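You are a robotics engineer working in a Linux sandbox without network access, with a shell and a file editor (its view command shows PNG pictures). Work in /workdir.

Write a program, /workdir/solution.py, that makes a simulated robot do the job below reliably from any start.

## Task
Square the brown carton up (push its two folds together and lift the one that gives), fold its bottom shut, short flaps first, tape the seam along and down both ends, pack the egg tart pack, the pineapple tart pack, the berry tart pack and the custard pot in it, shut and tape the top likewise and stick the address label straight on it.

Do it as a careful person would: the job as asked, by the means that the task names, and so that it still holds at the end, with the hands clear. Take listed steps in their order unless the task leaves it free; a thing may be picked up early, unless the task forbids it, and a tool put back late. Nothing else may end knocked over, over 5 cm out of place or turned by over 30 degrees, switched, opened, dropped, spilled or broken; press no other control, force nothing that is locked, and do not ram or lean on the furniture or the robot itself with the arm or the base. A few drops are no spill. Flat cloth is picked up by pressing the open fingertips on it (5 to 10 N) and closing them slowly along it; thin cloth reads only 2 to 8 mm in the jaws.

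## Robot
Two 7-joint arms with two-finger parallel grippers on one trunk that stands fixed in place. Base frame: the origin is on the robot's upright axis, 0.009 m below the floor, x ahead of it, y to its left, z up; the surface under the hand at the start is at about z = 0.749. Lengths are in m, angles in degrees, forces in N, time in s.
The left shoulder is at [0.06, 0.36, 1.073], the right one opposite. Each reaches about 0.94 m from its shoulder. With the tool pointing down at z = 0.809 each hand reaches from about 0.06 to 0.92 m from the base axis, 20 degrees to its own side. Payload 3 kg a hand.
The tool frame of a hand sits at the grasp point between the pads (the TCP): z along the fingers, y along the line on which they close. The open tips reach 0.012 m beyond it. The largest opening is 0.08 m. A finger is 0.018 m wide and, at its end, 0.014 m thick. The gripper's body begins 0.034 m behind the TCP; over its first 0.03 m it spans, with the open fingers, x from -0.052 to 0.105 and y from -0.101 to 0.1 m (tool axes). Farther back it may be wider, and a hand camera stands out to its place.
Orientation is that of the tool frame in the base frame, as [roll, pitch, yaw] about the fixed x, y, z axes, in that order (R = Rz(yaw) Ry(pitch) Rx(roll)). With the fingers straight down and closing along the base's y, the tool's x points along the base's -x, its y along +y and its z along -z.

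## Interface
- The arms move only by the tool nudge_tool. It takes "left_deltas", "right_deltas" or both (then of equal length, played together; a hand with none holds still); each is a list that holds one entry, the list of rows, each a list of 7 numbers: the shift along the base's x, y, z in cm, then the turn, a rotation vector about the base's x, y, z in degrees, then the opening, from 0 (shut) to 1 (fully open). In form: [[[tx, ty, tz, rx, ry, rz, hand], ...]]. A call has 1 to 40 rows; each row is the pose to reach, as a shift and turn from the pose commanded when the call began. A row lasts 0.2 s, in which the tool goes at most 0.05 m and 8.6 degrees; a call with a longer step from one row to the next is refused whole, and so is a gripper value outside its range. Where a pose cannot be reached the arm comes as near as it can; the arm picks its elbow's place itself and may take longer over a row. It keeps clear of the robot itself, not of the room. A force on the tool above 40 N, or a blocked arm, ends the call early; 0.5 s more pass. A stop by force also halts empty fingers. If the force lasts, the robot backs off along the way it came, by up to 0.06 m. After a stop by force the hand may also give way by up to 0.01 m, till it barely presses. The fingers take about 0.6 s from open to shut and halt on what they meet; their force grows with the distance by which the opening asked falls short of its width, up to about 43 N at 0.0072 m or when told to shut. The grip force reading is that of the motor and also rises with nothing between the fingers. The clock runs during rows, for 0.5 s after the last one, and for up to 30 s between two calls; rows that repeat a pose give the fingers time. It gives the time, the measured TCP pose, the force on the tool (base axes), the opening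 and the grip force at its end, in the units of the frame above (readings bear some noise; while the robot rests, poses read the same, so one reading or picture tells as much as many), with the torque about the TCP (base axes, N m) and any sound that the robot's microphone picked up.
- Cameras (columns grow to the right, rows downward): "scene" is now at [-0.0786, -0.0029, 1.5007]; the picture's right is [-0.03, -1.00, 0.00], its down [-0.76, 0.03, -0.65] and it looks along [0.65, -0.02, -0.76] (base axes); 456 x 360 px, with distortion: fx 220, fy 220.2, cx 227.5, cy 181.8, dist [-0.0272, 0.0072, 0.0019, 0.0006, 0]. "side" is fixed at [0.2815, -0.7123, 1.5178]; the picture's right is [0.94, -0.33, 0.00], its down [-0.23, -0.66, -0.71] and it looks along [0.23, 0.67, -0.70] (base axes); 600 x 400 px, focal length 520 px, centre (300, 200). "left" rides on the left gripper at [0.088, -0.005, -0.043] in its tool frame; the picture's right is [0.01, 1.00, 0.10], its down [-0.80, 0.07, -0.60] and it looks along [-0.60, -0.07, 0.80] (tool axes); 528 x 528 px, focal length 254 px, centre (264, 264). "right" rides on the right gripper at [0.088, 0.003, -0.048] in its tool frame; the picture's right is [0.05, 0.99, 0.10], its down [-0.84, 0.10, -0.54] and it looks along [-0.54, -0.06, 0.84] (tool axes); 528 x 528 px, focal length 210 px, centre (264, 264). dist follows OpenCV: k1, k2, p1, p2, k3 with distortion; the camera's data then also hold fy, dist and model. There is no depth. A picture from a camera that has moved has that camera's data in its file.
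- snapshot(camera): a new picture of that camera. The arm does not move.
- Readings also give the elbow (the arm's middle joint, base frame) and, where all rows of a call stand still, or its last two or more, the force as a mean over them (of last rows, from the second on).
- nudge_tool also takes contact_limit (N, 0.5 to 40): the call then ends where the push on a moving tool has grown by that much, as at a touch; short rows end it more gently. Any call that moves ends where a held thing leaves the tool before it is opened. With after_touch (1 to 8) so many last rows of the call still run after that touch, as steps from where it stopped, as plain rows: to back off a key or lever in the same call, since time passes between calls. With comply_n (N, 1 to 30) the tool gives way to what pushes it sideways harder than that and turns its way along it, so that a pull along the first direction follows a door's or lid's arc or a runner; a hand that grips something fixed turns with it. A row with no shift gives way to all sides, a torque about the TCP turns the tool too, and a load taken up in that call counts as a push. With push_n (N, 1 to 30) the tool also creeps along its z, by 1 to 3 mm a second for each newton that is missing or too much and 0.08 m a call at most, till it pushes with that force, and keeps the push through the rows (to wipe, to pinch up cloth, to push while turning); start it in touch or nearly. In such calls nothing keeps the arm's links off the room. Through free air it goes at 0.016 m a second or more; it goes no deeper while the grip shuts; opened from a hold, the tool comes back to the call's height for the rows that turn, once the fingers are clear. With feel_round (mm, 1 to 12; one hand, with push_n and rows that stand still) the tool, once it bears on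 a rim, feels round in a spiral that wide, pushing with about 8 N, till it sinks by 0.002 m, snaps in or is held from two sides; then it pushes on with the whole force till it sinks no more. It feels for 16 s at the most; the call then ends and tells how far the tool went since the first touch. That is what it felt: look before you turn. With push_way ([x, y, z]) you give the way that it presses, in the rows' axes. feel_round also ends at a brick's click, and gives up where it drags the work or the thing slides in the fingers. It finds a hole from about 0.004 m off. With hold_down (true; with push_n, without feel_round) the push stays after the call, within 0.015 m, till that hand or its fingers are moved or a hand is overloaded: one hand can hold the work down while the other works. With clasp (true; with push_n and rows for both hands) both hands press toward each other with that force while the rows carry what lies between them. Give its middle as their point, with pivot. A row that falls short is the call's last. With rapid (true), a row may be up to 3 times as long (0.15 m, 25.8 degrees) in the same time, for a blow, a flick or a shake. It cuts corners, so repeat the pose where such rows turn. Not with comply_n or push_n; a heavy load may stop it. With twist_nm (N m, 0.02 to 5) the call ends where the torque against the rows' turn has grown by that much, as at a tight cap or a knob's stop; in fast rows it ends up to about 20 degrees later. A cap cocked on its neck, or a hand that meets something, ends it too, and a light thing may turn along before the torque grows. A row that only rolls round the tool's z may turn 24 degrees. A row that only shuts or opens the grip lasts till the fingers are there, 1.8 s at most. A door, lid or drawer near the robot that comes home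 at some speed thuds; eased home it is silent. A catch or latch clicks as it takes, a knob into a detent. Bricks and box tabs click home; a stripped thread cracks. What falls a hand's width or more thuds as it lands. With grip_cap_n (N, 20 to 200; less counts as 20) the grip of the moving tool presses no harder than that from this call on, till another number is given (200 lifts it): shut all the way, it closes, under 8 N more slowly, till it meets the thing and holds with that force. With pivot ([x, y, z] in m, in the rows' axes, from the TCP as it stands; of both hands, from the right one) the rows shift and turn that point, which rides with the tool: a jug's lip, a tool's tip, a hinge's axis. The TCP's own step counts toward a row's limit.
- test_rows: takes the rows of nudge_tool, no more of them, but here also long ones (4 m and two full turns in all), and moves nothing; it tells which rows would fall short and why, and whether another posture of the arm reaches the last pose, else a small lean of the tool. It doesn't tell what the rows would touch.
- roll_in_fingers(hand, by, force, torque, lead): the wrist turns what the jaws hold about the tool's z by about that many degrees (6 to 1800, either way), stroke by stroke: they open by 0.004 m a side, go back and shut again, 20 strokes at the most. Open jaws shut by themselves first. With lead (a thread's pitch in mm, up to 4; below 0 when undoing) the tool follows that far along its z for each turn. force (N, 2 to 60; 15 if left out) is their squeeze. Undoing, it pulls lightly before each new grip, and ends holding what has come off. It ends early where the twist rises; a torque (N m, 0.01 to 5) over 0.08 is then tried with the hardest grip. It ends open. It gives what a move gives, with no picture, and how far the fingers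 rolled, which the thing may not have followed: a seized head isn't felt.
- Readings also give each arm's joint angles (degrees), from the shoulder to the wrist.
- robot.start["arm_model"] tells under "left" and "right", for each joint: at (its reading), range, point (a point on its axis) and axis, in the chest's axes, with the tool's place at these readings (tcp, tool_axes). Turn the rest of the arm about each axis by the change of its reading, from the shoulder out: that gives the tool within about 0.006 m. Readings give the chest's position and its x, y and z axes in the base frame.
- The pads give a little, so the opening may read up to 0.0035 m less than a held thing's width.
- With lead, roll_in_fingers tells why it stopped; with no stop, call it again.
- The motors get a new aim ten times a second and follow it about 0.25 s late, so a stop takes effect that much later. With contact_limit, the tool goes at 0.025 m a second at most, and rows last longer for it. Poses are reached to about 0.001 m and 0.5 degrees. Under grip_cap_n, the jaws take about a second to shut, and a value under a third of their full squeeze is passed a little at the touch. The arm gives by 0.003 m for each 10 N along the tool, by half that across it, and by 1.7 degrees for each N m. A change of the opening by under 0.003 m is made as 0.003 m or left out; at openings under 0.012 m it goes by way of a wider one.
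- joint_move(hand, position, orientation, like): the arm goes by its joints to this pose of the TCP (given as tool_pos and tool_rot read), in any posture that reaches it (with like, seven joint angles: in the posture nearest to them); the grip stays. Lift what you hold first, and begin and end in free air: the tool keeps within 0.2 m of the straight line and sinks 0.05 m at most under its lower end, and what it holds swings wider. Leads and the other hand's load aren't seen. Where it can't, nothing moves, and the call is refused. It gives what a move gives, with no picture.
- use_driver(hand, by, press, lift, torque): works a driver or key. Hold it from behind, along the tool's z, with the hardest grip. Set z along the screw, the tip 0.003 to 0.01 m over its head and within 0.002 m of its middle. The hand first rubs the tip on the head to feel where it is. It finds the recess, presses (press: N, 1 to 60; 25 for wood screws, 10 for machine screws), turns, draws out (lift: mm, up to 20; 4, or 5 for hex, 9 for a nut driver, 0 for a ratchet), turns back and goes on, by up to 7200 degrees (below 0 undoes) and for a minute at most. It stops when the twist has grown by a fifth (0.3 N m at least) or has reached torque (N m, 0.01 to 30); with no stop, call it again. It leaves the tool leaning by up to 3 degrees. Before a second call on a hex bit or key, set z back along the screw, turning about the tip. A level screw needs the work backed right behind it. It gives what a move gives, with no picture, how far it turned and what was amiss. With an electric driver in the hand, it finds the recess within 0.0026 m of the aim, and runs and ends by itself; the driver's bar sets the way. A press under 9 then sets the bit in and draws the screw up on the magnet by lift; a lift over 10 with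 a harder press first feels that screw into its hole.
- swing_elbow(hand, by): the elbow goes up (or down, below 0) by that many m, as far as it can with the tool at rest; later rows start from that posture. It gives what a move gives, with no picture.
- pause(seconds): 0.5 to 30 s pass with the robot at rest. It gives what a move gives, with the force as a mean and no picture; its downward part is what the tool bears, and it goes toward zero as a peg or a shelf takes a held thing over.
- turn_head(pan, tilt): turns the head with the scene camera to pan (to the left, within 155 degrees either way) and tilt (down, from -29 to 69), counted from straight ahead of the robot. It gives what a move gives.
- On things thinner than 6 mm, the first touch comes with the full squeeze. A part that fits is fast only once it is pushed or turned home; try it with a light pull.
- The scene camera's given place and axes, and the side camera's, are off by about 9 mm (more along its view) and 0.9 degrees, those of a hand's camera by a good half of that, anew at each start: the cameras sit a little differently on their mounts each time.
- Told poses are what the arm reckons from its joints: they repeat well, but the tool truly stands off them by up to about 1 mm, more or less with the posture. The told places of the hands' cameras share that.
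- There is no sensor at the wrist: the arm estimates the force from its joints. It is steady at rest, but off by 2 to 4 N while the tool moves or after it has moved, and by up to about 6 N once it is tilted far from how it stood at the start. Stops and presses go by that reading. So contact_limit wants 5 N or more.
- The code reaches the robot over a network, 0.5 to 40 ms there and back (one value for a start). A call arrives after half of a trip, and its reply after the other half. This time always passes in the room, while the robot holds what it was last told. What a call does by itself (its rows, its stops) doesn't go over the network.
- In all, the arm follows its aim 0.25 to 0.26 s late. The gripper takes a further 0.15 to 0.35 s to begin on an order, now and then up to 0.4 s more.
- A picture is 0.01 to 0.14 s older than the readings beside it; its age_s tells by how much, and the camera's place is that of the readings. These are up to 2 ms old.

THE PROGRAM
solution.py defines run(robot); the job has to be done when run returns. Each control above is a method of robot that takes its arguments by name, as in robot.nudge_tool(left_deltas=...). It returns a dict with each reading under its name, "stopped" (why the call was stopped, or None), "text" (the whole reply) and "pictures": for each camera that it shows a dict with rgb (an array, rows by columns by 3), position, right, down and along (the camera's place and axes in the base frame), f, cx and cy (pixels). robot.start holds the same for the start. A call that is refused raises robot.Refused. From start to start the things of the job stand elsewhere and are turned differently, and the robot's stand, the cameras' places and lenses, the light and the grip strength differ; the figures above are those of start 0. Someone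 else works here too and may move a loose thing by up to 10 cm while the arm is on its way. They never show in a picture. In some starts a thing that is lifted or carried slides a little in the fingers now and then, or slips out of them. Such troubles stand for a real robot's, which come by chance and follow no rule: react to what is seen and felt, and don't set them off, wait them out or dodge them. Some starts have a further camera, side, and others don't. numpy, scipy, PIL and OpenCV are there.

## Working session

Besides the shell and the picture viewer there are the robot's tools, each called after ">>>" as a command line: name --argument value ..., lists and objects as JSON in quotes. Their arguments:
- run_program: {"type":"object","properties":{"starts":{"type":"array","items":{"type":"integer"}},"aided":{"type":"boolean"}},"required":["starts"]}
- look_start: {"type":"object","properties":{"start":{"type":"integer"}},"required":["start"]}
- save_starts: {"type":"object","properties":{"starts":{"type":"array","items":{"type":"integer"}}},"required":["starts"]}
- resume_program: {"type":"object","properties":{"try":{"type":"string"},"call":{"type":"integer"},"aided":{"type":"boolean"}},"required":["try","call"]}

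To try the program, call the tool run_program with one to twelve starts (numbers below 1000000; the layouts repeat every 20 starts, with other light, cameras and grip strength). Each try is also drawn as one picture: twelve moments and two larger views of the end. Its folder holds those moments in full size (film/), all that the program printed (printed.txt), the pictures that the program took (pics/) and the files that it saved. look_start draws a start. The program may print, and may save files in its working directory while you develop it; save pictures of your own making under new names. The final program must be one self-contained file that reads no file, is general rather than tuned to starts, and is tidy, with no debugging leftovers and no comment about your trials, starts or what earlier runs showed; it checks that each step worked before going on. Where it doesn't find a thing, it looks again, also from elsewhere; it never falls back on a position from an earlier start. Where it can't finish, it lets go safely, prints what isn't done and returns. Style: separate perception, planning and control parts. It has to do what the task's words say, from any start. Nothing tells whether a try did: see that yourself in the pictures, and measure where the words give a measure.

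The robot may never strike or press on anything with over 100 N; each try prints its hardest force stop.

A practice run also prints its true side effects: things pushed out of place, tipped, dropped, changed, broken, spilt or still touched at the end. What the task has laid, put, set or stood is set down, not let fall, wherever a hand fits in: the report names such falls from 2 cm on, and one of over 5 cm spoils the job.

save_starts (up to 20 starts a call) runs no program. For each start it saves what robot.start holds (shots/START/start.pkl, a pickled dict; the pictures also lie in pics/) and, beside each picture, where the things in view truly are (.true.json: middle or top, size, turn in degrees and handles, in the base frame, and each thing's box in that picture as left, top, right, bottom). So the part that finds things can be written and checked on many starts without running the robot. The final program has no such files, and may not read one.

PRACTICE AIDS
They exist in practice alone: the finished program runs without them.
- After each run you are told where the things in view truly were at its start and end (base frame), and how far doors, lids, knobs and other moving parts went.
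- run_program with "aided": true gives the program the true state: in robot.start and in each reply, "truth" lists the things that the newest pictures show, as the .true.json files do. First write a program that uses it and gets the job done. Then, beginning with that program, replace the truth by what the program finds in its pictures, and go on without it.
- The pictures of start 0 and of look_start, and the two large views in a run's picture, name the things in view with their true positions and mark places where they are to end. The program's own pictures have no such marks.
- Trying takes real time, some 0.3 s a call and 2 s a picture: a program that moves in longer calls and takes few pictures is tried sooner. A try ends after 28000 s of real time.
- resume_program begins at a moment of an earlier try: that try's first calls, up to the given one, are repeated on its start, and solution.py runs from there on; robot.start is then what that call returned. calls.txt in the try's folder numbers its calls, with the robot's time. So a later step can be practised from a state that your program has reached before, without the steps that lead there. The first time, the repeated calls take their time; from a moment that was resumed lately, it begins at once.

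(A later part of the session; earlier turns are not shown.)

>>> run_program --starts '[25,26,27,28,29,30]' --aided true

```text
start 25: the program ran to its end; ended at 222 s after 151 calls; force stops 0; side effects: none; picture: runs/071_start25/film.png
truly, at the start (base frame, m): brown carton middle [0.459, 0.139, 0.751], turned -86.0 degrees; egg tart pack middle [0.433, 0.339, 0.767], turned 92.0 degrees; brown carton inside top [0.414, 0.136, 0.832], turned -86.0 degrees; pineapple tart pack middle [0.327, 0.371, 0.767], turned 104.0 degrees; berry tart pack middle [0.519, 0.355, 0.767], turned -72.0 degrees; custard pot middle [0.637, 0.301, 0.777], turned 56.0 degrees; address label middle [0.76, -0.189, 0.824], turned -86.0 degrees; folded white t-shirt middle [0.452, 0.61, 0.798], turned -86.0 degrees; folded white t-shirt middle [0.462, 0.619, 0.778], turned -84.0 degrees; folded white t-shirt middle [0.459, 0.609, 0.758], turned -87.0 degrees; brown carton back wall middle [0.471, -0.02, 0.76], turned to 178.0 degrees (shut 90.0, open 0.0); brown carton right wall middle [0.474, -0.06, 0.753], turned to 2.0 degrees (shut 90.0, open 0.0); brown carton back top flap middle [0.562, -0.013, 0.76], turned to 0.0 degrees (shut 90.0, open 0.0); brown carton back bottom flap middle [0.38, -0.027, 0.76], turned to 0.0 degrees (shut 90.0, open 0.0); brown carton right bottom flap middle [0.387, -0.067, 0.753], turned to -0.0 degrees (shut 90.0, open 0.0); red tape gun middle [0.505, -0.241, 0.778], turned 34.0 degrees
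truly, at the end (base frame, m): egg tart pack middle [0.671, 0.182, 0.767], turned 93.0 degrees; brown carton inside top [0.414, 0.136, 0.832], turned -86.0 degrees; pineapple tart pack middle [0.327, 0.371, 0.767], turned 104.0 degrees; berry tart pack middle [0.519, 0.355, 0.767], turned -72.0 degrees; custard pot middle [0.637, 0.301, 0.777], turned 56.0 degrees; address label middle [0.76, -0.189, 0.824], turned -86.0 degrees; red tape gun middle [0.505, -0.241, 0.778], turned 34.0 degrees; brown carton right wall middle [0.474, -0.06, 0.753], turned to 2.0 degrees (shut 90.0, open 0.0); brown carton right bottom flap middle [0.387, -0.067, 0.753], turned to -0.0 degrees (shut 90.0, open 0.0); brown carton back wall middle [0.471, -0.02, 0.76], turned to 178.0 degrees (shut 90.0, open 0.0); brown carton back bottom flap middle [0.38, -0.027, 0.76], turned to 0.0 degrees (shut 90.0, open 0.0); brown carton back top flap middle [0.562, -0.013, 0.76], turned to 0.0 degrees (shut 90.0, open 0.0); label feeder middle [0.786, -0.187, 0.786], turned -86.0 degrees; folded white t-shirt middle [0.452, 0.61, 0.798], turned -86.0 degrees; brown carton front bottom flap middle [0.368, 0.132, 0.751], turned to 0.0 degrees (shut 90.0, open 0.0); folded white t-shirt middle [0.462, 0.619, 0.778], turned -84.0 degrees
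truly, parts that move: brown carton back wall turns from 90 (shut) to 0 (open) degrees: 178 at the start, 178 to 178 on the way, 178 at the end; brown carton right wall turns from 90 (shut) to 0 (open) degrees: 2 at the start, 2 to 2 on the way, 2 at the end; brown carton back top flap turns from 90 (shut) to 0 (open) degrees: 0 at the start, 0 to 0 on the way, 0 at the end; brown carton back bottom flap turns from 90 (shut) to 0 (open) degrees: 0 at the start, 0 to 0 on the way, 0 at the end; brown carton right bottom flap turns from 90 (shut) to 0 (open) degrees: -0 at the start, -0 to -0 on the way, -0 at the end; brown carton left wall turns from 90 (shut) to 0 (open) degrees: 2 at the start, 2 to 2 on the way, 2 at the end; brown carton left top flap turns from 90 (shut) to 0 (open) degrees: 0 at the start, 0 to 0 on the way, 0 at the end; brown carton left bottom flap turns from 90 (shut) to 0 (open) degrees: 0 at the start, 0 to 0 on the way, 0 at the end
Trouble: the tape gun has been moved.
Trouble: the tape gun has been moved.
Trouble: the tape gun has been moved.
Trouble: the tape gun has been moved.
gave up at 1 square the carton up

start 26: the program ran to its end; ended at 839 s after 584 calls; force stops 0; side effects: the hand isn't clear of custard pot; picture: runs/071_start26/film.png
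truly, at the start (base frame, m): brown carton middle [0.459, -0.077, 0.751], turned -81.0 degrees; egg tart pack middle [0.381, 0.103, 0.767], turned 178.0 degrees; brown carton inside top [0.415, -0.084, 0.833], turned -81.0 degrees; pineapple tart pack middle [0.533, 0.136, 0.767], turned 78.0 degrees; berry tart pack middle [0.622, 0.098, 0.767], turned -91.0 degrees; custard pot middle [0.664, -0.102, 0.779], turned -11.0 degrees; address label middle [0.79, -0.438, 0.824], turned -112.0 degrees; brown carton back top flap middle [0.575, -0.22, 0.76], turned to 0.0 degrees (shut 90.0, open 0.0); brown carton back wall middle [0.485, -0.234, 0.76], turned to 178.0 degrees (shut 90.0, open 0.0); red tape gun middle [0.445, -0.439, 0.778], turned -3.0 degrees; brown carton right bottom flap middle [0.405, -0.288, 0.754], turned to -0.0 degrees (shut 90.0, open 0.0); brown carton back bottom flap middle [0.395, -0.249, 0.76], turned to 0.0 degrees (shut 90.0, open 0.0); brown carton front top flap middle [0.549, -0.062, 0.751], turned to 0.0 degrees (shut 90.0, open 0.0); label feeder middle [0.815, -0.448, 0.787], turned -112.0 degrees; brown carton left top flap middle [0.539, -0.023, 0.758], turned to 0.0 degrees (shut 90.0, open 0.0); folded white t-shirt middle [0.526, 0.396, 0.798], turned -95.0 degrees
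truly, at the end (base frame, m): brown carton middle [0.611, -0.034, 0.802], turned -63.0 degrees; egg tart pack middle [0.5, 0.002, 0.774], turned 34.0 degrees; brown carton inside top [0.538, -0.072, 0.757], turned -63.0 degrees; pineapple tart pack middle [0.581, -0.146, 0.774], turned 26.0 degrees; berry tart pack middle [0.539, -0.073, 0.771], turned -154.0 degrees; custard pot middle [0.71, -0.341, 0.779], turned -11.0 degrees; address label middle [0.79, -0.438, 0.824], turned -112.0 degrees; label feeder middle [0.815, -0.448, 0.787], turned -112.0 degrees; red tape gun middle [0.613, -0.519, 0.778], turned 59.0 degrees; brown carton right wall middle [0.594, -0.18, 0.802], turned to 89.6 degrees (shut 90.0, open 0.0); brown carton right top flap middle [0.594, -0.181, 0.889], turned to -1.1 degrees (shut 90.0, open 0.0); brown carton right bottom flap middle [0.575, -0.144, 0.755], turned to 89.9 degrees (shut 90.0, open 0.0); washing-up liquid middle [0.955, -0.382, 0.862], turned 110.0 degrees; carton leaflet middle [0.875, -0.074, 0.882], turned -87.0 degrees; brown carton front bottom flap middle [0.575, -0.053, 0.751], turned to 90.2 degrees (shut 90.0, open 0.0); brown carton back bottom flap middle [0.502, -0.091, 0.751], turned to 90.2 degrees (shut 90.0, open 0.0)
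truly, parts that move: brown carton back top flap turns from 90 (shut) to 0 (open) degrees: 0 at the start, -87.8 to 0.9 on the way, -50.5 at the end; brown carton back wall turns from 90 (shut) to 0 (open) degrees: 178 at the start, 45 to 178 on the way, 90.4 at the end; brown carton right bottom flap turns from 90 (shut) to 0 (open) degrees: -0 at the start, -0 to 145.7 on the way, 89.9 at the end; brown carton back bottom flap turns from 90 (shut) to 0 (open) degrees: 0 at the start, 0 to 90.3 on the way, 90.2 at the end; brown carton front top flap turns from 90 (shut) to 0 (open) degrees: 0 at the start, -87.2 to 0.9 on the way, -50 at the end; brown carton left top flap turns from 90 (shut) to 0 (open) degrees: 0 at the start, 0 to 0 on the way, 0 at the end; brown carton left wall turns from 90 (shut) to 0 (open) degrees: 2 at the start, 2 to 135 on the way, 89.6 at the end; brown carton left bottom flap turns from 90 (shut) to 0 (open) degrees: 0 at the start, 0 to 146.6 on the way, 89.9 at the end
Trouble: the custard pot is not between the fingers.
Trouble: the custard pot is not between the fingers.
Trouble: the custard pot is not between the fingers.
Trouble: the custard pot is not between the fingers.
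gave up at 14 pack item 4 of 4

start 27: the program ran to its end; ended at 1034 s after 681 calls; force stops 1, the hardest at 40 N; side effects: none; picture: runs/071_start27/film.png
truly, at the start (base frame, m): brown carton middle [0.545, -0.084, 0.748], turned -93.0 degrees; egg tart pack middle [0.749, 0.047, 0.763], turned 93.0 degrees; brown carton inside top [0.5, -0.082, 0.83], turned -93.0 degrees; pineapple tart pack middle [0.452, 0.104, 0.763], turned -102.0 degrees; berry tart pack middle [0.573, 0.135, 0.763], turned 97.0 degrees; custard pot middle [0.815, -0.152, 0.776], turned -75.0 degrees; address label middle [0.814, -0.476, 0.821], turned -81.0 degrees; brown carton back bottom flap middle [0.447, -0.239, 0.757], turned to 0.0 degrees (shut 90.0, open 0.0); brown carton right bottom flap middle [0.449, -0.279, 0.751], turned to -0.0 degrees (shut 90.0, open 0.0); brown carton back wall middle [0.538, -0.243, 0.757], turned to 178.0 degrees (shut 90.0, open 0.0); brown carton right wall middle [0.536, -0.284, 0.751], turned to 2.0 degrees (shut 90.0, open 0.0); brown carton back top flap middle [0.629, -0.247, 0.757], turned to 0.0 degrees (shut 90.0, open 0.0); red tape gun middle [0.538, -0.431, 0.775], turned -10.0 degrees; brown carton front bottom flap middle [0.454, -0.079, 0.748], turned to 0.0 degrees (shut 90.0, open 0.0); brown carton left bottom flap middle [0.459, -0.04, 0.755], turned to 0.0 degrees (shut 90.0, open 0.0); folded white t-shirt middle [0.619, 0.379, 0.795], turned -94.0 degrees
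truly, at the end (base frame, m): brown carton middle [0.591, 0.022, 0.799], turned -23.0 degrees; egg tart pack middle [0.48, -0.037, 0.77], turned 78.0 degrees; brown carton inside top [0.559, -0.053, 0.754], turned -23.0 degrees; pineapple tart pack middle [0.647, -0.076, 0.77], turned 68.0 degrees; berry tart pack middle [0.558, -0.052, 0.767], turned -113.0 degrees; custard pot middle [0.558, -0.054, 0.813], turned -14.0 degrees; address label middle [0.546, -0.091, 0.851], turned 69.0 degrees; brown carton left top flap middle [0.485, -0.022, 0.845], turned to 89.9 degrees (shut 90.0, open 0.0); brown carton front top flap middle [0.575, -0.015, 0.849], turned to 90.2 degrees (shut 90.0, open 0.0); brown carton back top flap middle [0.544, -0.092, 0.849], turned to 90.2 degrees (shut 90.0, open 0.0); brown carton left wall middle [0.447, -0.007, 0.799], turned to 89.5 degrees (shut 90.0, open 0.0); brown carton back wall middle [0.529, -0.13, 0.799], turned to 90.5 degrees (shut 90.0, open 0.0); brown carton right top flap middle [0.635, -0.085, 0.845], turned to 90.0 degrees (shut 90.0, open 0.0); brown carton left bottom flap middle [0.485, -0.022, 0.752], turned to 89.7 degrees (shut 90.0, open 0.0); brown carton front bottom flap middle [0.575, -0.015, 0.748], turned to 90.0 degrees (shut 90.0, open 0.0); brown carton back bottom flap middle [0.544, -0.092, 0.748], turned to 90.0 degrees (shut 90.0, open 0.0)
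truly, parts that move: brown carton back bottom flap turns from 90 (shut) to 0 (open) degrees: 0 at the start, 0 to 90.3 on the way, 90 at the end; brown carton right bottom flap turns from 90 (shut) to 0 (open) degrees: -0 at the start, -0 to 147.6 on the way, 89.7 at the end; brown carton back wall turns from 90 (shut) to 0 (open) degrees: 178 at the start, 45 to 178 on the way, 90.5 at the end; brown carton right wall turns from 90 (shut) to 0 (open) degrees: 2 at the start, 2 to 135 on the way, 89.5 at the end; brown carton back top flap turns from 90 (shut) to 0 (open) degrees: 0 at the start, -87.4 to 90.3 on the way, 90.2 at the end; brown carton front bottom flap turns from 90 (shut) to 0 (open) degrees: 0 at the start, 0 to 90.3 on the way, 90 at the end; brown carton left bottom flap turns from 90 (shut) to 0 (open) degrees: 0 at the start, 0 to 145.8 on the way, 89.7 at the end; brown carton left top flap turns from 90 (shut) to 0 (open) degrees: 0 at the start, 0 to 118.2 on the way, 89.9 at the end
Trouble: a move was cut short (stopped in row 36 (left hand): the force on the tool passed its limit at 40 N (the readings are from after the stop); the commanded pose is now the measured one).
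Trouble: the hand cannot get at the label.
Trouble: the hand cannot get at the label.
Trouble: the hand cannot get at the label.
gave up at 20 stick the label on

start 28: the program ran to its end; ended at 164 s after 127 calls; force stops 0; side effects: none; picture: runs/071_start28/film.png
truly, at the start (base frame, m): brown carton middle [0.537, -0.008, 0.737], turned -125.0 degrees; egg tart pack middle [0.617, 0.232, 0.753], turned -75.0 degrees; brown carton inside top [0.501, 0.018, 0.818], turned -125.0 degrees; pineapple tart pack middle [0.512, 0.262, 0.753], turned -104.0 degrees; berry tart pack middle [0.413, 0.259, 0.753], turned -75.0 degrees; custard pot middle [0.754, 0.169, 0.765], turned -38.0 degrees; address label middle [0.806, -0.339, 0.81], turned -61.0 degrees; red tape gun middle [0.568, -0.302, 0.764], turned 23.0 degrees; brown carton back top flap middle [0.52, -0.191, 0.746], turned to 0.0 degrees (shut 90.0, open 0.0); label feeder middle [0.828, -0.327, 0.772], turned -61.0 degrees; brown carton front top flap middle [0.612, -0.06, 0.737], turned to 0.0 degrees (shut 90.0, open 0.0); brown carton left top flap middle [0.632, -0.025, 0.743], turned to 0.0 degrees (shut 90.0, open 0.0); brown carton back wall middle [0.445, -0.138, 0.746], turned to 178.0 degrees (shut 90.0, open 0.0); brown carton left bottom flap middle [0.489, 0.075, 0.743], turned to 0.0 degrees (shut 90.0, open 0.0); folded white t-shirt middle [0.594, 0.505, 0.784], turned -95.0 degrees; brown carton front bottom flap middle [0.463, 0.045, 0.737], turned to 0.0 degrees (shut 90.0, open 0.0)
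truly, at the end (base frame, m): brown carton middle [0.537, -0.008, 0.737], turned -125.0 degrees; egg tart pack middle [0.617, 0.232, 0.753], turned -75.0 degrees; brown carton inside top [0.501, 0.018, 0.818], turned -125.0 degrees; pineapple tart pack middle [0.512, 0.262, 0.753], turned -104.0 degrees; berry tart pack middle [0.413, 0.259, 0.753], turned -75.0 degrees; custard pot middle [0.754, 0.169, 0.765], turned -38.0 degrees; address label middle [0.806, -0.339, 0.81], turned -61.0 degrees; red tape gun middle [0.568, -0.302, 0.764], turned 23.0 degrees; brown carton back top flap middle [0.52, -0.191, 0.746], turned to 0.0 degrees (shut 90.0, open 0.0); brown carton back wall middle [0.445, -0.138, 0.746], turned to 178.0 degrees (shut 90.0, open 0.0); brown carton front top flap middle [0.612, -0.06, 0.737], turned to 0.0 degrees (shut 90.0, open 0.0); brown carton back bottom flap middle [0.37, -0.086, 0.746], turned to 0.0 degrees (shut 90.0, open 0.0); label feeder middle [0.828, -0.327, 0.772], turned -61.0 degrees; brown carton left top flap middle [0.632, -0.025, 0.743], turned to 0.0 degrees (shut 90.0, open 0.0); brown carton left wall middle [0.56, 0.025, 0.743], turned to 2.0 degrees (shut 90.0, open 0.0); brown carton front bottom flap middle [0.463, 0.045, 0.737], turned to 0.0 degrees (shut 90.0, open 0.0)
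truly, parts that move: brown carton back top flap turns from 90 (shut) to 0 (open) degrees: 0 at the start, 0 to 0 on the way, 0 at the end; brown carton front top flap turns from 90 (shut) to 0 (open) degrees: 0 at the start, 0 to 0 on the way, 0 at the end; brown carton left top flap turns from 90 (shut) to 0 (open) degrees: 0 at the start, 0 to 0 on the way, 0 at the end; brown carton back wall turns from 90 (shut) to 0 (open) degrees: 178 at the start, 178 to 178 on the way, 178 at the end; brown carton left bottom flap turns from 90 (shut) to 0 (open) degrees: 0 at the start, 0 to 0 on the way, 0 at the end; brown carton front bottom flap turns from 90 (shut) to 0 (open) degrees: 0 at the start, 0 to 0 on the way, 0 at the end; brown carton left wall turns from 90 (shut) to 0 (open) degrees: 2 at the start, 2 to 2 on the way, 2 at the end; brown carton back bottom flap turns from 90 (shut) to 0 (open) degrees: 0 at the start, 0 to 0 on the way, 0 at the end
Trouble: the tape gun has been moved.
Trouble: the tape gun has been moved.
Trouble: the tape gun has been moved.
Trouble: the tape gun has been moved.
gave up at 1 square the carton up

start 29: the program ran to its end; ended at 1118 s after 734 calls; force stops 0; side effects: none; picture: runs/071_start29/film.png
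truly, at the start (base frame, m): brown carton middle [0.422, -0.074, 0.749], turned -83.0 degrees; egg tart pack middle [0.626, 0.064, 0.763], turned -83.0 degrees; brown carton inside top [0.377, -0.079, 0.831], turned -83.0 degrees; pineapple tart pack middle [0.369, 0.165, 0.763], turned 77.0 degrees; berry tart pack middle [0.499, 0.199, 0.763], turned -161.0 degrees; custard pot middle [0.621, -0.053, 0.777], turned 154.0 degrees; address label middle [0.792, -0.381, 0.822], turned -122.0 degrees; brown carton back wall middle [0.44, -0.233, 0.758], turned to 178.0 degrees (shut 90.0, open 0.0); brown carton back top flap middle [0.531, -0.222, 0.758], turned to 0.0 degrees (shut 90.0, open 0.0); red tape gun middle [0.479, -0.43, 0.776], turned 1.0 degrees; brown carton back bottom flap middle [0.349, -0.243, 0.758], turned to 0.0 degrees (shut 90.0, open 0.0); folded white t-shirt middle [0.461, 0.409, 0.796], turned -89.0 degrees; folded white t-shirt middle [0.472, 0.417, 0.776], turned -88.0 degrees; brown carton front top flap middle [0.512, -0.063, 0.749], turned to 0.0 degrees (shut 90.0, open 0.0); folded white t-shirt middle [0.468, 0.407, 0.756], turned -91.0 degrees; brown carton left top flap middle [0.504, -0.024, 0.756], turned to 0.0 degrees (shut 90.0, open 0.0)
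truly, at the end (base frame, m): brown carton middle [0.606, 0.016, 0.8], turned -35.0 degrees; egg tart pack middle [0.488, -0.001, 0.771], turned -122.0 degrees; brown carton inside top [0.56, -0.051, 0.755], turned -35.0 degrees; pineapple tart pack middle [0.633, -0.096, 0.771], turned -125.0 degrees; berry tart pack middle [0.56, -0.053, 0.767], turned 54.0 degrees; address label middle [0.537, -0.086, 0.852], turned -125.0 degrees; folded white t-shirt middle [0.461, 0.409, 0.796], turned -89.0 degrees
truly, parts that move: brown carton back wall turns from 90 (shut) to 0 (open) degrees: 178 at the start, 45 to 178 on the way, 90.5 at the end; brown carton back top flap turns from 90 (shut) to 0 (open) degrees: 0 at the start, -86.5 to 90.3 on the way, 90.2 at the end; brown carton back bottom flap turns from 90 (shut) to 0 (open) degrees: 0 at the start, 0 to 90.3 on the way, 90 at the end; brown carton front top flap turns from 90 (shut) to 0 (open) degrees: 0 at the start, -86.2 to 90.2 on the way, 90.2 at the end; brown carton left top flap turns from 90 (shut) to 0 (open) degrees: 0 at the start, 0 to 116.8 on the way, 89.9 at the end; brown carton front bottom flap turns from 90 (shut) to 0 (open) degrees: 0 at the start, 0 to 90.3 on the way, 90 at the end; brown carton left wall turns from 90 (shut) to 0 (open) degrees: 2 at the start, 2 to 135 on the way, 89.5 at the end; brown carton left bottom flap turns from 90 (shut) to 0 (open) degrees: 0 at the start, 0 to 145.2 on the way, 89.7 at the end
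Trouble: the custard pot is not between the fingers.

start 30: the program ran to its end; ended at 1068 s after 683 calls; force stops 0; side effects: none; picture: runs/071_start30/film.png
truly, at the start (base frame, m): brown carton middle [0.531, -0.017, 0.748], turned -105.0 degrees; egg tart pack middle [0.666, 0.257, 0.762], turned 154.0 degrees; brown carton inside top [0.488, -0.006, 0.83], turned -105.0 degrees; pineapple tart pack middle [0.426, 0.195, 0.762], turned -87.0 degrees; berry tart pack middle [0.527, 0.19, 0.762], turned -81.0 degrees; custard pot middle [0.723, 0.111, 0.774], turned -118.0 degrees; address label middle [0.895, -0.305, 0.821], turned -103.0 degrees; brown carton back top flap middle [0.579, -0.195, 0.757], turned to 0.0 degrees (shut 90.0, open 0.0); brown carton back wall middle [0.491, -0.172, 0.757], turned to 178.0 degrees (shut 90.0, open 0.0); red tape gun middle [0.622, -0.355, 0.775], turned 32.0 degrees; brown carton front top flap middle [0.62, -0.04, 0.748], turned to 0.0 degrees (shut 90.0, open 0.0); brown carton left top flap middle [0.626, 0.0, 0.755], turned to 0.0 degrees (shut 90.0, open 0.0); brown carton back bottom flap middle [0.403, -0.149, 0.757], turned to 0.0 degrees (shut 90.0, open 0.0); brown carton left wall middle [0.541, 0.022, 0.755], turned to 2.0 degrees (shut 90.0, open 0.0); brown carton front bottom flap middle [0.443, 0.006, 0.748], turned to 0.0 degrees (shut 90.0, open 0.0); brown carton left bottom flap middle [0.457, 0.044, 0.755], turned to 0.0 degrees (shut 90.0, open 0.0)
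truly, at the end (base frame, m): brown carton middle [0.59, 0.022, 0.799], turned -22.0 degrees; egg tart pack middle [0.481, -0.022, 0.769], turned -110.0 degrees; brown carton inside top [0.559, -0.054, 0.754], turned -22.0 degrees; pineapple tart pack middle [0.644, -0.085, 0.77], turned -114.0 degrees; berry tart pack middle [0.562, -0.051, 0.766], turned -112.0 degrees; custard pot middle [0.559, -0.055, 0.81], turned -49.0 degrees; address label middle [0.544, -0.092, 0.851], turned -112.0 degrees
truly, parts that move: brown carton back top flap turns from 90 (shut) to 0 (open) degrees: 0 at the start, -88.1 to 90.3 on the way, 90.2 at the end; brown carton back wall turns from 90 (shut) to 0 (open) degrees: 178 at the start, 45 to 178 on the way, 90.5 at the end; brown carton front top flap turns from 90 (shut) to 0 (open) degrees: 0 at the start, -87.7 to 90.3 on the way, 90.2 at the end; brown carton left top flap turns from 90 (shut) to 0 (open) degrees: 0 at the start, -0.3 to 119 on the way, 90 at the end; brown carton back bottom flap turns from 90 (shut) to 0 (open) degrees: 0 at the start, 0 to 90.3 on the way, 90 at the end; brown carton left wall turns from 90 (shut) to 0 (open) degrees: 2 at the start, 2 to 135 on the way, 89.5 at the end; brown carton front bottom flap turns from 90 (shut) to 0 (open) degrees: 0 at the start, 0 to 90.3 on the way, 90 at the end; brown carton left bottom flap turns from 90 (shut) to 0 (open) degrees: 0 at the start, 0 to 145.7 on the way, 89.7 at the end
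```

```bash
cd /workdir; dev/ov 071 25 26 27 28 29 30; grep -h "still#" runs/071_start*/log.txt | grep -v "carton\|flat" | sed 's/still#[0-9]* //' | sort | awk '{printf "%s; ", $0}' | cut -c1-6000
```

```text
--- 25
1: still#73 tape gun 0.46 off 2 err 0.2,0.1,-0.4 ! NO
1:!! Trouble: the tape gun has been moved.
1: still#99 tape gun 0.47 off 3 err -1.2,-0.2,-0.4 ! NO
1:!! Trouble: the tape gun has been moved.
1: still#125 tape gun 0.48 off 3 err -1.1,-0.1,-0.4 ! NO
1:!! Trouble: the tape gun has been moved.
1: still#151 tape gun 0.48 off 3 err -1.1,-0.1,-0.4 ! NO
1:!! Trouble: the tape gun has been moved.
1:!!! gave up 4 attempts have failed
--- 26
11: ~slid egg tart [ 0. 2. -15.] tilt 5 (16)
13: ~slid berry tar [ -0. 0. -14.] tilt 0 (12)
14: still#507 custard p 0.45 off 1 err 0.2,0.9,0.0 ! NO
14:!! Trouble: the custard pot is not between the fingers.
14: still#532 custard p 0.43 off 4 err 0.8,4.2,0.0 ! NO
14:!! Trouble: the custard pot is not between the fingers.
14: still#557 custard p 0.44 off 4 err 0.8,4.4,0.0 ! NO
14:!! Trouble: the custard pot is not between the fingers.
14: still#582 custard p 0.47 off 4 err 0.6,4.5,0.0 ! NO
14:!! Trouble: the custard pot is not between the fingers.
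14:!!! gave up 4 attempts have failed
--- 27
12: ~slid pineapple [ -1. -3. -15.] tilt 5 (16)
13: ~slid berry tar [ -0. 2. -15.] tilt 0 (12)
19: .603 touch(*[lower],limit=10) L[-2,-2,1] w60.1 R[2,-2,-2] w60.1 !{'row 3 (left hand): touch'}
20: .640 move([rub],0.06) L[-1,-1,2] w30.0 !{'row 36 (left hand):  40 N 
20:!! Trouble: the hand cannot get at the label.
20:!! Trouble: the hand cannot get at the label.
20:!! Trouble: the hand cannot get at the label.
20:!!! gave up 4 attempts have failed
--- 28
1: still#49 tape gun 0.48 off 2 err -1.1,0.5,-0.2 ! NO
1:!! Trouble: the tape gun has been moved.
1: still#75 tape gun 0.46 off 1 err -1.2,-0.1,-0.5 ! NO
1:!! Trouble: the tape gun has been moved.
1: still#101 tape gun 0.44 off 1 err -1.2,-0.2,-0.5 ! NO
1:!! Trouble: the tape gun has been moved.
1: still#127 tape gun 0.44 off 1 err -1.4,0.0,-0.4 ! NO
1:!! Trouble: the tape gun has been moved.
1:!!! gave up 4 attempts have failed
--- 29
7: ~slid tape gun [ 3. -1. -4.] tilt 3 (1)
13: ~slid berry tar [ 1. -1. -14.] tilt 0 (12)
14: still#473 custard p 0.46 off 1 err -0.6,-0.3,-0.0 ! NO
14:!! Trouble: the custard pot is not between the fingers.
19: .638 touch(*[lower],limit=10) L[0,1,-1] w60.0 R[3,0,0] w60.0 !{'row 3 (left hand): touch'}
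--- 30
19: .595 touch(*[lower],limit=10) L[-2,1,0] w60.0 R[2,2,0] w60.0 !{'row 3 (left hand): touch'}
 address l 0.92 off 1 err 0.5,-0.4,-0.2 ;  address l 0.93 off 0 err -0.0,0.6,0.5 ;  address l 0.96 off 1 err 1.2,0.8,-0.1 ;  berry tar 0.12 off 56 err 0.7,0.9,-0.4 ;  berry tar 0.15 off 37 err -0.6,0.6,-0.0 ;  berry tar 0.17 off 43 err 0.1,-0.2,-0.2 ;  berry tar 0.18 off 42 err 0.3,-0.7,0.4 ;  berry tar 0.23 off 36 err 0.2,0.2,-0.3 ;  berry tar 0.27 off 45 err 1.0,-0.1,-0.2 ;  berry tar 0.28 off 29 err 0.1,-0.8,-0.5 ;  berry tar 0.30 off 42 err 0.3,-0.7,0.4 ;  berry tar 0.34 off 45 err 1.0,-0.1,-0.2 ;  berry tar 0.34 off 50 err 0.3,-0.7,0.4 ;  berry tar 0.36 off 50 err 0.1,-0.2,-0.2 ;  berry tar 0.38 off 31 err 0.1,-0.2,-0.2 ;  berry tar 0.40 off 32 err 0.1,-0.8,-0.5 ;  berry tar 0.40 off 32 err 0.1,0.3,-0.4 ;  berry tar 0.40 off 45 err 0.7,0.9,-0.4 ;  berry tar 0.41 off 32 err 0.2,0.2,-0.3 ;  berry tar 0.41 off 33 err 0.7,0.9,-0.4 ;  berry tar 0.42 off 29 err 0.1,0.3,-0.4 ;  berry tar 0.42 off 31 err -0.6,0.6,-0.0 ;  berry tar 0.42 off 31 err -0.6,0.6,-0.0 ;  berry tar 0.42 off 33 err 0.1,0.3,-0.4 ;  berry tar 0.43 off 33 err 0.1,-0.8,-0.5 ;  berry tar 0.46 off 31 err 1.0,-0.1,-0.2 ;  berry tar 0.48 off 31 err 0.2,0.2,-0.3 ;  custard p 0.43 off 4 err 0.8,4.2,0.0 ! NO;  custard p 0.44 off 4 err 0.8,4.4,0.0 ! NO;  custard p 0.45 off 1 err 0.2,0.9,0.0 ! NO;  custard p 0.46 off 1 err -0.6,-0.3,-0.0 ! NO;  custard p 0.47 off 4 err 0.6,4.5,0.0 ! NO;  custard p 0.58 off 2 err -0.6,-0.0,-0.0 ;  custard p 0.59 off 0 err -0.7,0.3,-0.0 ;  custard p 0.61 off 1 err -0.3,-0.7,-0.0 ;  custard p 0.65 off 1 err 0.3,-0.5,-0.0 ;  custard p 0.71 off 1 err 0.3,-0.5,-0.0 ;  custard p 0.75 off 1 err -0.6,-0.3,-0.0 ;  custard p 0.78 off 1 err -0.7,-0.1,0.0 ;  custard p 0.79 off 0 err 0.2,0.9,0.0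 ;  custard p 0.80 off 1 err -0.6,-0.0,-0.0 ;  custard p 0.83 off 0 err 0.3,-0.5,-0.0 ;  custard p 0.86 off 3 err 0.8,4.2,0.0 ;  custard p 0.87 off 0 err 0.2,0.9,0.0 ;  custard p 0.87 off 1 err 0.4,0.6,-0.0 ;  custard p 0.88 off 0 err -0.6,-0.3,-0.0 ;  custard p 0.88 off 4 err 0.8,4.4,0.0 ;  custard p 0.90 off 4 err 0.6,4.5,0.0 ;  custard p 0.90 off 4 err 0.6,4.5,0.0 ;  custard p 0.90 off 4 err 0.8,4.4,0.0 ;  custard p 0.91 off 0 err -0.6,-0.0,-0.0 ;  custard p 0.91 off 1 err -0.3,-0.7,-0.0 ;  custard p 0.92 off 3 err 0.8,4.2,0.0 ;  custard p 0.93 off 0 err -0.3,-0.7,-0.0 ;  custard p 0.94 off 1 err -0.7,-0.1,0.0 ;  custard p 0.94 off 1 err -0.7,-0.1,0.0 ;  custard p 0.95 off 0 err -0.7,0.3,-0.0 ;  custard p 0.95 off 1 err 0.4,0.6,-0.0 ;  custard p 0.96 off 0 err -0.7,0.3,-0.0 ;  custard p 0.96 off 1 err 0.4,0.6,-0.0 ;  egg tart  0.11 off 56 err 0.4,0.1,-0.1 ;  egg tart  0.17 off 43 err -0.9,0.0,0.6 ;  egg tart  0.22 off 52 err 0.5,0.6,-0.1 ;  egg tart  0.26 off 51 err 1.1,-0.1,-0.0 ;  egg tart  0.26 off 71 err 1.3,-0.2,0.1 ;  egg tart  0.28 off 42 err 1.1,-0.1,-0.0 ;  egg tart  0.29 off 30 err 0.4,0.1,-0.1 ;  egg tart  0.29 off 37 err 0.5,0.6,-0.1 ;  egg tart  0.29 off 51 err -0.1,-0.7,-0.1 ;  egg tart  0.29 off 66 err 0.4,-0.8,0.5 ;  egg tart  0.30 off 53 err -0.9,0.0,0.6 ;  egg tart  0.34 off 42 err 0.4,-0.8,0.5 ;  egg tart  0.34 off 47 err -0.9,0.0,0.6 ;  egg tart  0.35 off 53 err 1.1,-0.1,-0.0 ;  egg tart  0.37 off 36 err 1.3,-0.2,0.1 ;  egg tart  0.39 off 52 err 0.4,-0.8,0.5 ;  egg tart  0.40 off 30 err -0.1,-0.7,-0.1 ;  egg tart  0.41 off 34 err 0.4,0.1,-0.1 ;  egg tart  0.41 off 53 err 1.3,-0.2,0.1 ;  egg tart  0.44 off 31 err -0.1,-0.7,-0.1 ;  egg tart  0.47 off 33 err 0.5,0.6,-0.1 ;  pineapple 0.14 off 35 err -0.4,0.3,-0.5 ;  pineapple 0.14 off 48 err -0.3,0.9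,0.2 ;  pineapple 0.15 off 51 err -0.2,0.1,-0.6 ;  pineapple 0.22 off 46 err -1.3,0.7,-0.3 ;  pineapple 0.23 off 50 err -0.4,0.3,-0.5 ;  pineapple 0.29 off 29 err -1.3,0.7,-0.3 ;  pineapple 0.29 off 40 err -0.6,0.3,0.1 ;  pineapple 0.30 off 39 err -0.6,0.3,0.1 ;  pineapple 0.32 off 50 err -0.6,0.3,0.1 ;  pineapple 0.33 off 50 err -1.3,0.7,-0.3 ;  pineapple 0.34 off 39 err -0.2,0.1,-0.6 ;  pineapple 0.34 off 42 err -0.3,0.9,0.2 ;  pineapple 0.35 off 50 err -0.4,0.3,-0.5 ;  pineapple 0.36 off 50 err -0.3,0.9,0.2 ;  pineapple 0.37 off 50 err -0.2,0.1,-0.6 ;  tape gun 0.44 off 1 err -1.2,-0.2,-0.5 ! NO;  tape gun 0.44 off 1 err -1.4,0.0,-0.4 ! NO;  tape gun 0.46 off 1 err -1.2,-0.1,-0.5 ! NO;  tape gun 0.46 off 2 err 0.2,0.1,-0.4 ! NO;  tape gun 0.47 off 3 err -1.2,-0.2,-0.4 ! NO;  tape gun 0.48 off 2 err -1.1,0.5,-0.2 ! NO;  tape gun 0.48 off 3 err -1.1,-0.1,-0.4 ! NO;  tape gun 0.48 off 3 err -1.1,-0.1,-0.4 ! NO;  tape gun 0.59 off 2 err -1.0,-0.5,-0.4 ;  tape gun 0.60 off 2 err -0.8,0.2,-0.7 ;  tape gun 0.61 off 2 err -0.5,-0.1,-0.3 ;  tape gun 0.62 off 1 err -1.0,0.3,-0.9 ;  tape gun 0.62 off 1 err -1.4,0.0,-0.4 ;  tape gun 0.62 off 2 err -1.1,0.5,-0.2 ;  tape gun 0.63 off 1 err -1.2,-0.2,-0.5 ;  tape gun 0.63 off 1 err -1.4,-0.0,-0.1 ;  tape gun 0.64 off 2 err -0.5,-0.1,-0.3 ;  tape gun 0.65 off 1 err -1.1,0.1,-0.7 ;  tape gun 0.65 off 2 err -0.4,0.5,-0.3 ;  tape gun 0.65 off 2 err -1.2,-0.1,-0.5 ;  tape gun 0.66 off 1 err -0.4,-0.5,-0.4 ;  tape gun 0.66 off 1 err -0.6,-0.7,-0.1 ;  tape gun 0.66 off 2 err -0.1,0.5,-0.7 ;  tape gun 0.66 off 3 err 0.0,-1.1,-0.3 ;  tape gun 0.67 off 1 err -1.1,0.5,-0.7 ;  tape gun 0.67 off 2 err -1.0,-0.5,-0.4 ;  tape gun 0.68 off 1 err -1.4,-0.0,-1.1 ;  tape gun 0.70 off 2 err -0.4,0.5,-0.3 ;  tape gun 0.70 off 2 err -0.8,0.2,-0.7 ;  tape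 gun 0.70 off 2 err -1.1,0.9,-0.5 ;  tape gun 0.71 off 1 err -0.2,-0.5,-0.6 ;  tape gun 0.72 off 0 err -0.6,-0.7,-0.1 ;  tape gun 0.72 off 1 err 0.0,-1.1,-0.3 ;  tape gun 0.72 off 2 err -0.4,0.5,-0.3 ;  tape gun 0.72 off 2 err -1.0,0.3,-0.9 ;  tape gun 0.73 off 0 err -1.1,0.1,-0.7 ;  tape gun 0.73 off 1 err -0.1,1.1,-0.5 ;  tape gun 0.73 off 1 err 0.0,0.1,-0.4 ;  tape gun 0.74 off 0 err -0.2,-0.5,-0.6 ;  tape gun 0.74 off 0 err -0.4,-0.5,-0.4 ;  tape gun 0.74 off 1 err -1.2,-0.2,-0.4 ;  tape gun 0.74 off 1 err 0.0,0.1,-0.4 ;  tape gun 0.75 off 0 err -0.8,-0.6,-0.4 ;  tape gun 0.75 off 0 err 0.2,0.1,-0.4 ;  tape gun 0.75 off 1 err -0.5,-0.1,-0.3 ;  tape gun 0.75 off 1 err -0.8,-0.6,-0.4 ;  
```

```bash
cd /workdir && sed -n 1,215p src/c_perception.py | awk '/^def calibrate/{skip=1} /^def |^class /{if($0!~/^def calibrate/)skip=0} !skip' ; cat dev/lk.py
```

```text
# ======================================================================================
# Perception
# ======================================================================================

CAMERAS = ("left", "right", "scene")
COLOURS = {  # hue, saturation, and brightness in proportion to the table's
    "table": ((115, 200), (0.13, 0.6), (0, 9)), "table in any light": ((105, 225), (0.11, 0.6), (0, 9)),
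    "brown": ((12, 48), (0.22, 1), (0, 9)),
    "yellow": ((36, 62), (0.48, 1), (0, 9)), "lime": ((62, 108), (0.25, 1), (0, 9)),
    "pink": ((-45, -4), (0.25, 0.62), (0, 9)), "blue": ((203, 240), (0.32, 1), (0, 9)),
    "red to orange": ((-14, 39), (0.48, 1), (0, 9)), "white": ((-80, 280), (0, 0.14), (1.3, 9))}
PLACE, TILT = ("x", "y", "yaw"), ("z", "roll", "pitch")
GOOD_FIT, SURE_FIT = 0.55, 0.7
CELL = 0.01
TABLE_GRID = np.stack(np.meshgrid(np.arange(0.15, 1.25, CELL), np.arange(-0.8, 0.7, CELL), [0.0], indexing="ij"), -1)[:, :, 0]


class View:
    """A picture without distortion, its camera's frame, and what the robot itself (blocks and balls) covers of it."""

    def __init__(self, camera, picture, blocks, balls):
        self.camera, self.rgb, self.masks = camera, picture["rgb"], {}
        self.lens = np.array([[picture["f"], 0, picture["cx"] - 0.5],
                              [0, picture.get("fy", picture["f"]), picture["cy"] - 0.5], [0, 0, 1]])
        if "dist" in picture:
            self.rgb = cv2.undistort(self.rgb, self.lens, np.array(picture["dist"]))
        axes = np.column_stack([picture["right"], picture["down"], picture["along"]])
        self.told = self.frame = pose(picture["position"], Rotation.from_matrix(axes).as_matrix())
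        covered = np.uint8(self.silhouette(blocks))
        for *centre, radius in balls:
            way = centre - self.frame[:3, 3]
            depth = way @ self.frame[:3, 2]
            if depth > max(radius, 0.4 * norm(way)):
                size = 1.15 * radius * self.lens[0, 0] * norm(way) / depth ** 2
                cv2.circle(covered, self.project(np.array(centre)).astype(int).tolist(), int(size) + 3, 1, -1)
        self.covered = covered > 0

    def correct(self, mount, white):
        self.frame = self.told @ mount
        self.smooth = cv2.GaussianBlur((self.rgb / white).astype(np.float32), (0, 0), 0.7)
        self.hsv = cv2.cvtColor(self.smooth, cv2.COLOR_RGB2HSV)
        self.hsv[..., 0] = wrap(self.hsv[..., 0] - 100) + 100
        self.masks = {}

    def mask(self, colour):
        if colour not in self.masks:
            low, high = np.array(COLOURS[colour], float).T
            mask = cv2.inRange(self.hsv, low, high) > 0
            self.masks[colour] = mask if "table" in colour else ndimage.binary_fill_holes(mask & ~self.covered)
        return self.masks[colour]

    def project(self, points):
        seen = (points - self.frame[:3, 3]) @ self.frame[:3, :3]
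        return seen[..., :2] / np.maximum(seen[..., 2:], 0.002) * self.lens.diagonal()[:2] + self.lens[:2, 2]

    def silhouette(self, blocks):
        mask = np.zeros(self.rgb.shape[:2], np.uint8)
        for block in blocks:
            hull = cv2.convexHull((self.project(block.corners()).clip(-9000, 9000) * 4).astype(np.int32))
            cv2.fillConvexPoly(mask, hull, 1, shift=2)
        return mask > 0

    def distance(self, block):
        return norm(block.frame[:3, 3] - self.frame[:3, 3])


def pick(mask, pixels):
    """A mask's values at pixels, False outside the picture."""
    column, row = np.moveaxis((pixels + 1.5).clip(0, np.array(mask.shape[::-1]) + 1).astype(int), -1, 0)
    return np.pad(mask, 1)[row, column]


def white_balance(views):
    """The colour that a camera gives to a grey as bright as the table."""
    pixels = np.vstack([view.rgb[::4, ::4].reshape(-1, 3) for view in views]) + 0.5
    bright, white = pixels[(pixels.sum(1) > np.median(pixels.sum(1))) & (pixels.max(1) < 250)], np.ones(3)
    for limit in (0.4, 0.25, 0.15, 0.1):
        grey = bright[(bright / white).min(1) > (1 - limit) * (bright / white).max(1)]
        white = np.median(grey / grey.mean(1, keepdims=True), axis=0)
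    hue, saturation, value = cv2.cvtColor((pixels / white).astype(np.float32)[None], cv2.COLOR_RGB2HSV)[0].T
    return white * np.median(value[(abs(hue - 160) < 35) & (saturation > 0.15) & (value > 30)])


def match_features(views):
    """Pairs of rays that seem to show one spot: the numbers of their views (n, 2) and the rays (n, 2, 3)."""
    rays, looks = [], []
    for view in views:
        finder = cv2.SIFT_create(900, contrastThreshold=0.015, enable_precise_upscale=True)
        spots, look = finder.detectAndCompute(cv2.cvtColor(view.rgb, cv2.COLOR_RGB2GRAY), np.uint8(~view.covered))
        rays.append([unit(inv(view.lens) @ (*spot.pt, 1)) for spot in spots])
        looks.append(np.sqrt(look / look.sum(1, keepdims=True)))
    matches = [((i, j), (rays[i][best.queryIdx], rays[j][best.trainIdx]))
               for i, j in itertools.combinations(range(len(views)), 2)
               for best, second in cv2.BFMatcher().knnMatch(looks[i], looks[j], k=2) if best.distance < 0.78 * second.distance]
    return map(np.array, zip(*matches))


def colour_share(views, colour, points):
    """For each point, in which part of the views that could show it it has this colour."""
    shown, coloured = 0.0, 0.0
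    for view in views:
        pixels = view.project(points)
        shown, coloured = shown + pick(~view.covered, pixels), coloured + pick(view.mask(colour), pixels)
    return coloured / np.maximum(shown, (len(views) + 3) / 4)


def guess(thing, views, places):
    """Up to three copies of a thing, placed and turned so that its colour shows all over it and not beside it."""
    def some(points, count):
        return points[np.random.default_rng(0).permutation(len(points))[:count]]

    def share(points, yaw=0):
        return colour_share(views, thing.colour, places[:, None] + at(turn(Z, yaw), points)).mean(1)

    blocks = thing.but(pose()).coloured_blocks()
    within = some(np.vstack([block.points(block.half.max() / 2, 0.004) for block in blocks]), 60)
    corners = np.vstack([block.corners() for block in blocks])
    low, high = corners.min(0), corners.max(0)
    around = Block(pose(), low - (0.02, 0.02, 0), (*high[:2] + 0.02, low[2])).points(0.02)
    around = some(around[Block(pose(), low, high).distance(around) > 0.015], 30)
    middle = within[np.argsort(norm(within[:, :2], axis=1))[:8]]
    places = places[np.argsort(0.6 * share(around[:8]) - share(middle))[:1000]]
    yaws = yaw_of(thing.frame) + wrap(np.arange(0, thing.period, 15), thing.period)
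    scores = np.array([share(within, yaw) - 0.6 * share(around, yaw) for yaw in yaws])
    for _ in range(3):
        if scores.max() > 0.2:
            i, j = np.unravel_index(scores.argmax(), scores.shape)
            yield thing.but(flat(*places[j], yaws[i]))
            scores[np.ix_(abs(wrap(yaws - yaws[i], thing.period)) < 40, norm(places - places[j], axis=1) < 0.04)] = 0


def outline(view, blocks, others):
    """Points along the outline that blocks show, as mixes of their corners, and the outward normals there."""
    corners = [block.corners() for block in blocks]
    pixels, one = view.project(np.vstack(corners)), np.eye(sum(map(len, corners)))
    ahead = (np.vstack(corners) - view.frame[:3, 3]) @ view.frame[:3, 2] > 0.02
    mixes, normals = [one[:0]], [pixels[:0]]
    for numbers in np.split(np.arange(len(one)), np.cumsum([len(part) for part in corners])[:-1]):
        ring = numbers[cv2.convexHull(np.float32(pixels[numbers]), returnPoints=False)[:, 0]]
        for i, j in zip(ring, np.roll(ring, -1)):
            way = pixels[j] - pixels[i]
            count = min(round(norm(way) / 4), 40)
            if count and ahead[i] and ahead[j]:
                part = (np.arange(count)[:, None] + 0.5) / count
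                mixes.append(one[i] * (1 - part) + one[j] * part)
                normals.append(np.tile(unit((way[1], -way[0])), (count, 1)))
    mixes, normals = np.vstack(mixes), np.vstack(normals)
    points = mixes @ np.vstack(corners)
    spots = view.project(points)
    shape = cv2.morphologyEx(np.uint8(view.silhouette(blocks)), cv2.MORPH_CLOSE, np.ones((5, 5))) > 0
    free = pick(~(shape | view.covered), spots + 3 * normals) & pick(~view.covered, spots - 3 * normals)
    for block in others:
        free &= ~block.hides(view.frame[:3, 3], points)
    return mixes[free], normals[free]


def find_edges(view, colour, spots, normals, reach):
    """How many pixels along each normal the colour ends; NaN where it doesn't within reach."""
    steps = np.arange(-reach - 3, reach + 4)
    lines = np.float32(spots[:, None] + steps[:, None] * normals[:, None])
    ending = ndimage.correlate1d(np.float32(pick(view.mask(colour), lines)), (1, 1, 1, 0, -1, -1, -1), axis=1)
    contrast = norm(np.gradient(cv2.remap(view.smooth, lines, None, cv2.INTER_LINEAR, borderMode=cv2.BORDER_REPLICATE), axis=1), axis=2)
    score = ((ending >= 2) * contrast * (1 - 0.5 * abs(steps) / reach))[:, 3:-3]
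    best = score.argmax(1) + 3
    before, peak, after = (contrast[np.arange(len(spots)), best + k] for k in (-1, 0, 1))
    fraction = ((after - before) / np.maximum(4 * peak - 2 * before - 2 * after, 1e-6)).clip(-1, 1)
    return np.where(score.max(1) > 0, steps[best] + fraction, np.nan)


def fit(thing, views, freedoms, others=(), reaches=(0.025, 0.015, 0.008, 0.004, 0.004)):
    """A copy of the thing whose outline lies on the pictures' edges, and the part of the outline that does."""
    def corners_of(twin):
        return np.vstack([block.corners() for block in twin.coloured_blocks()])

    nearest = [min(map(view.distance, thing.coloured_blocks())) for view in views]
    for reach in reaches:
        blocks, corners = thing.coloured_blocks(), corners_of(thing)
        variants = np.array([corners_of(thing.varied(name, 1)) for name in freedoms])
        slopes, gaps = [np.zeros((0, len(freedoms)))], [np.zeros(0)]
        for view, near in zip(views, nearest):
            mixes, normals = outline(view, blocks, others)
            if len(mixes):
                spots = view.project(mixes @ corners)
                gaps.append(find_edges(view, thing.colour, spots, normals, max(2, round(reach * view.lens[0, 0] / near))))
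                slopes.append(((view.project(mixes @ variants) - spots) * normals).sum(2).T)
        slopes, gaps, change = np.vstack(slopes), np.nan_to_num(np.hstack(gaps), nan=1e4), np.zeros(len(freedoms))
        for scale in np.geomspace(reach * 400, reach * 150, 6):
            weighted = slopes.T / (1 + ((gaps - slopes @ change) / scale) ** 2) * (gaps < 1e3)
            change = np.linalg.solve(weighted @ slopes + 0.05 * np.eye(len(freedoms)), weighted @ gaps)
        for name, steps in zip(freedoms, change):
"""lk.py pkl [anywhere] : redo a look, draw it to v/a.png"""
from st import *
def draw(V,things,colour,scale=.6):
    ims=[]
    for v in V:
        im=v.rgb.copy(); m=v.mask(colour); im[m&~ndimage.binary_erosion(m)]=(0,255,255); im[v.covered]//=2
        for t,c in zip(things,((255,255,0),(255,0,255),(0,0,255))):
            s=v.silhouette(t.coloured_blocks()); im[s&~ndimage.binary_erosion(s)]=c
        ims.append(cv2.resize(im,None,fx=528*scale/im.shape[0],fy=528*scale/im.shape[0],interpolation=cv2.INTER_AREA)[:int(528*scale)])
    cv2.imwrite('/workdir/v/a.png',np.hstack(ims)[...,::-1])
def load(f):
    D=pickle.load(open('/workdir/runs/'+f+'.pkl','rb')); W=state(f.split('/')[0],1).world if os.path.exists('/workdir/runs/%s/state_01.pkl'%f.split('/')[0]) else state(f.split('/')[0].split('start')[1]).world; W.hiding=lambda t:D['others']; return D,W,mkviews(D)
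if __name__=='__main__':
    from run import err
    for f in sys.argv[1:]:
        D,W,V=load(f); t=D['thing']; tw,s=fit(t,V,D['free'],D['others']); out=[f,'%.2f'%s,err(D['T'],tw)]
        for g in guess(t,V,TABLE_GRID[W.table.distance(TABLE_GRID+.5*Z)<.03]+W.height*Z):
            t2,s2=fit(g,V,D['free'],D['others']); out+=['| guess',err(D['T'],g)[4:],'-> %.2f'%s2,err(D['T'],t2)[4:]]
            if s2>s: tw,s=t2,s2
        print(*out)
    draw(V,[t,tw],t.colour,.75)
```

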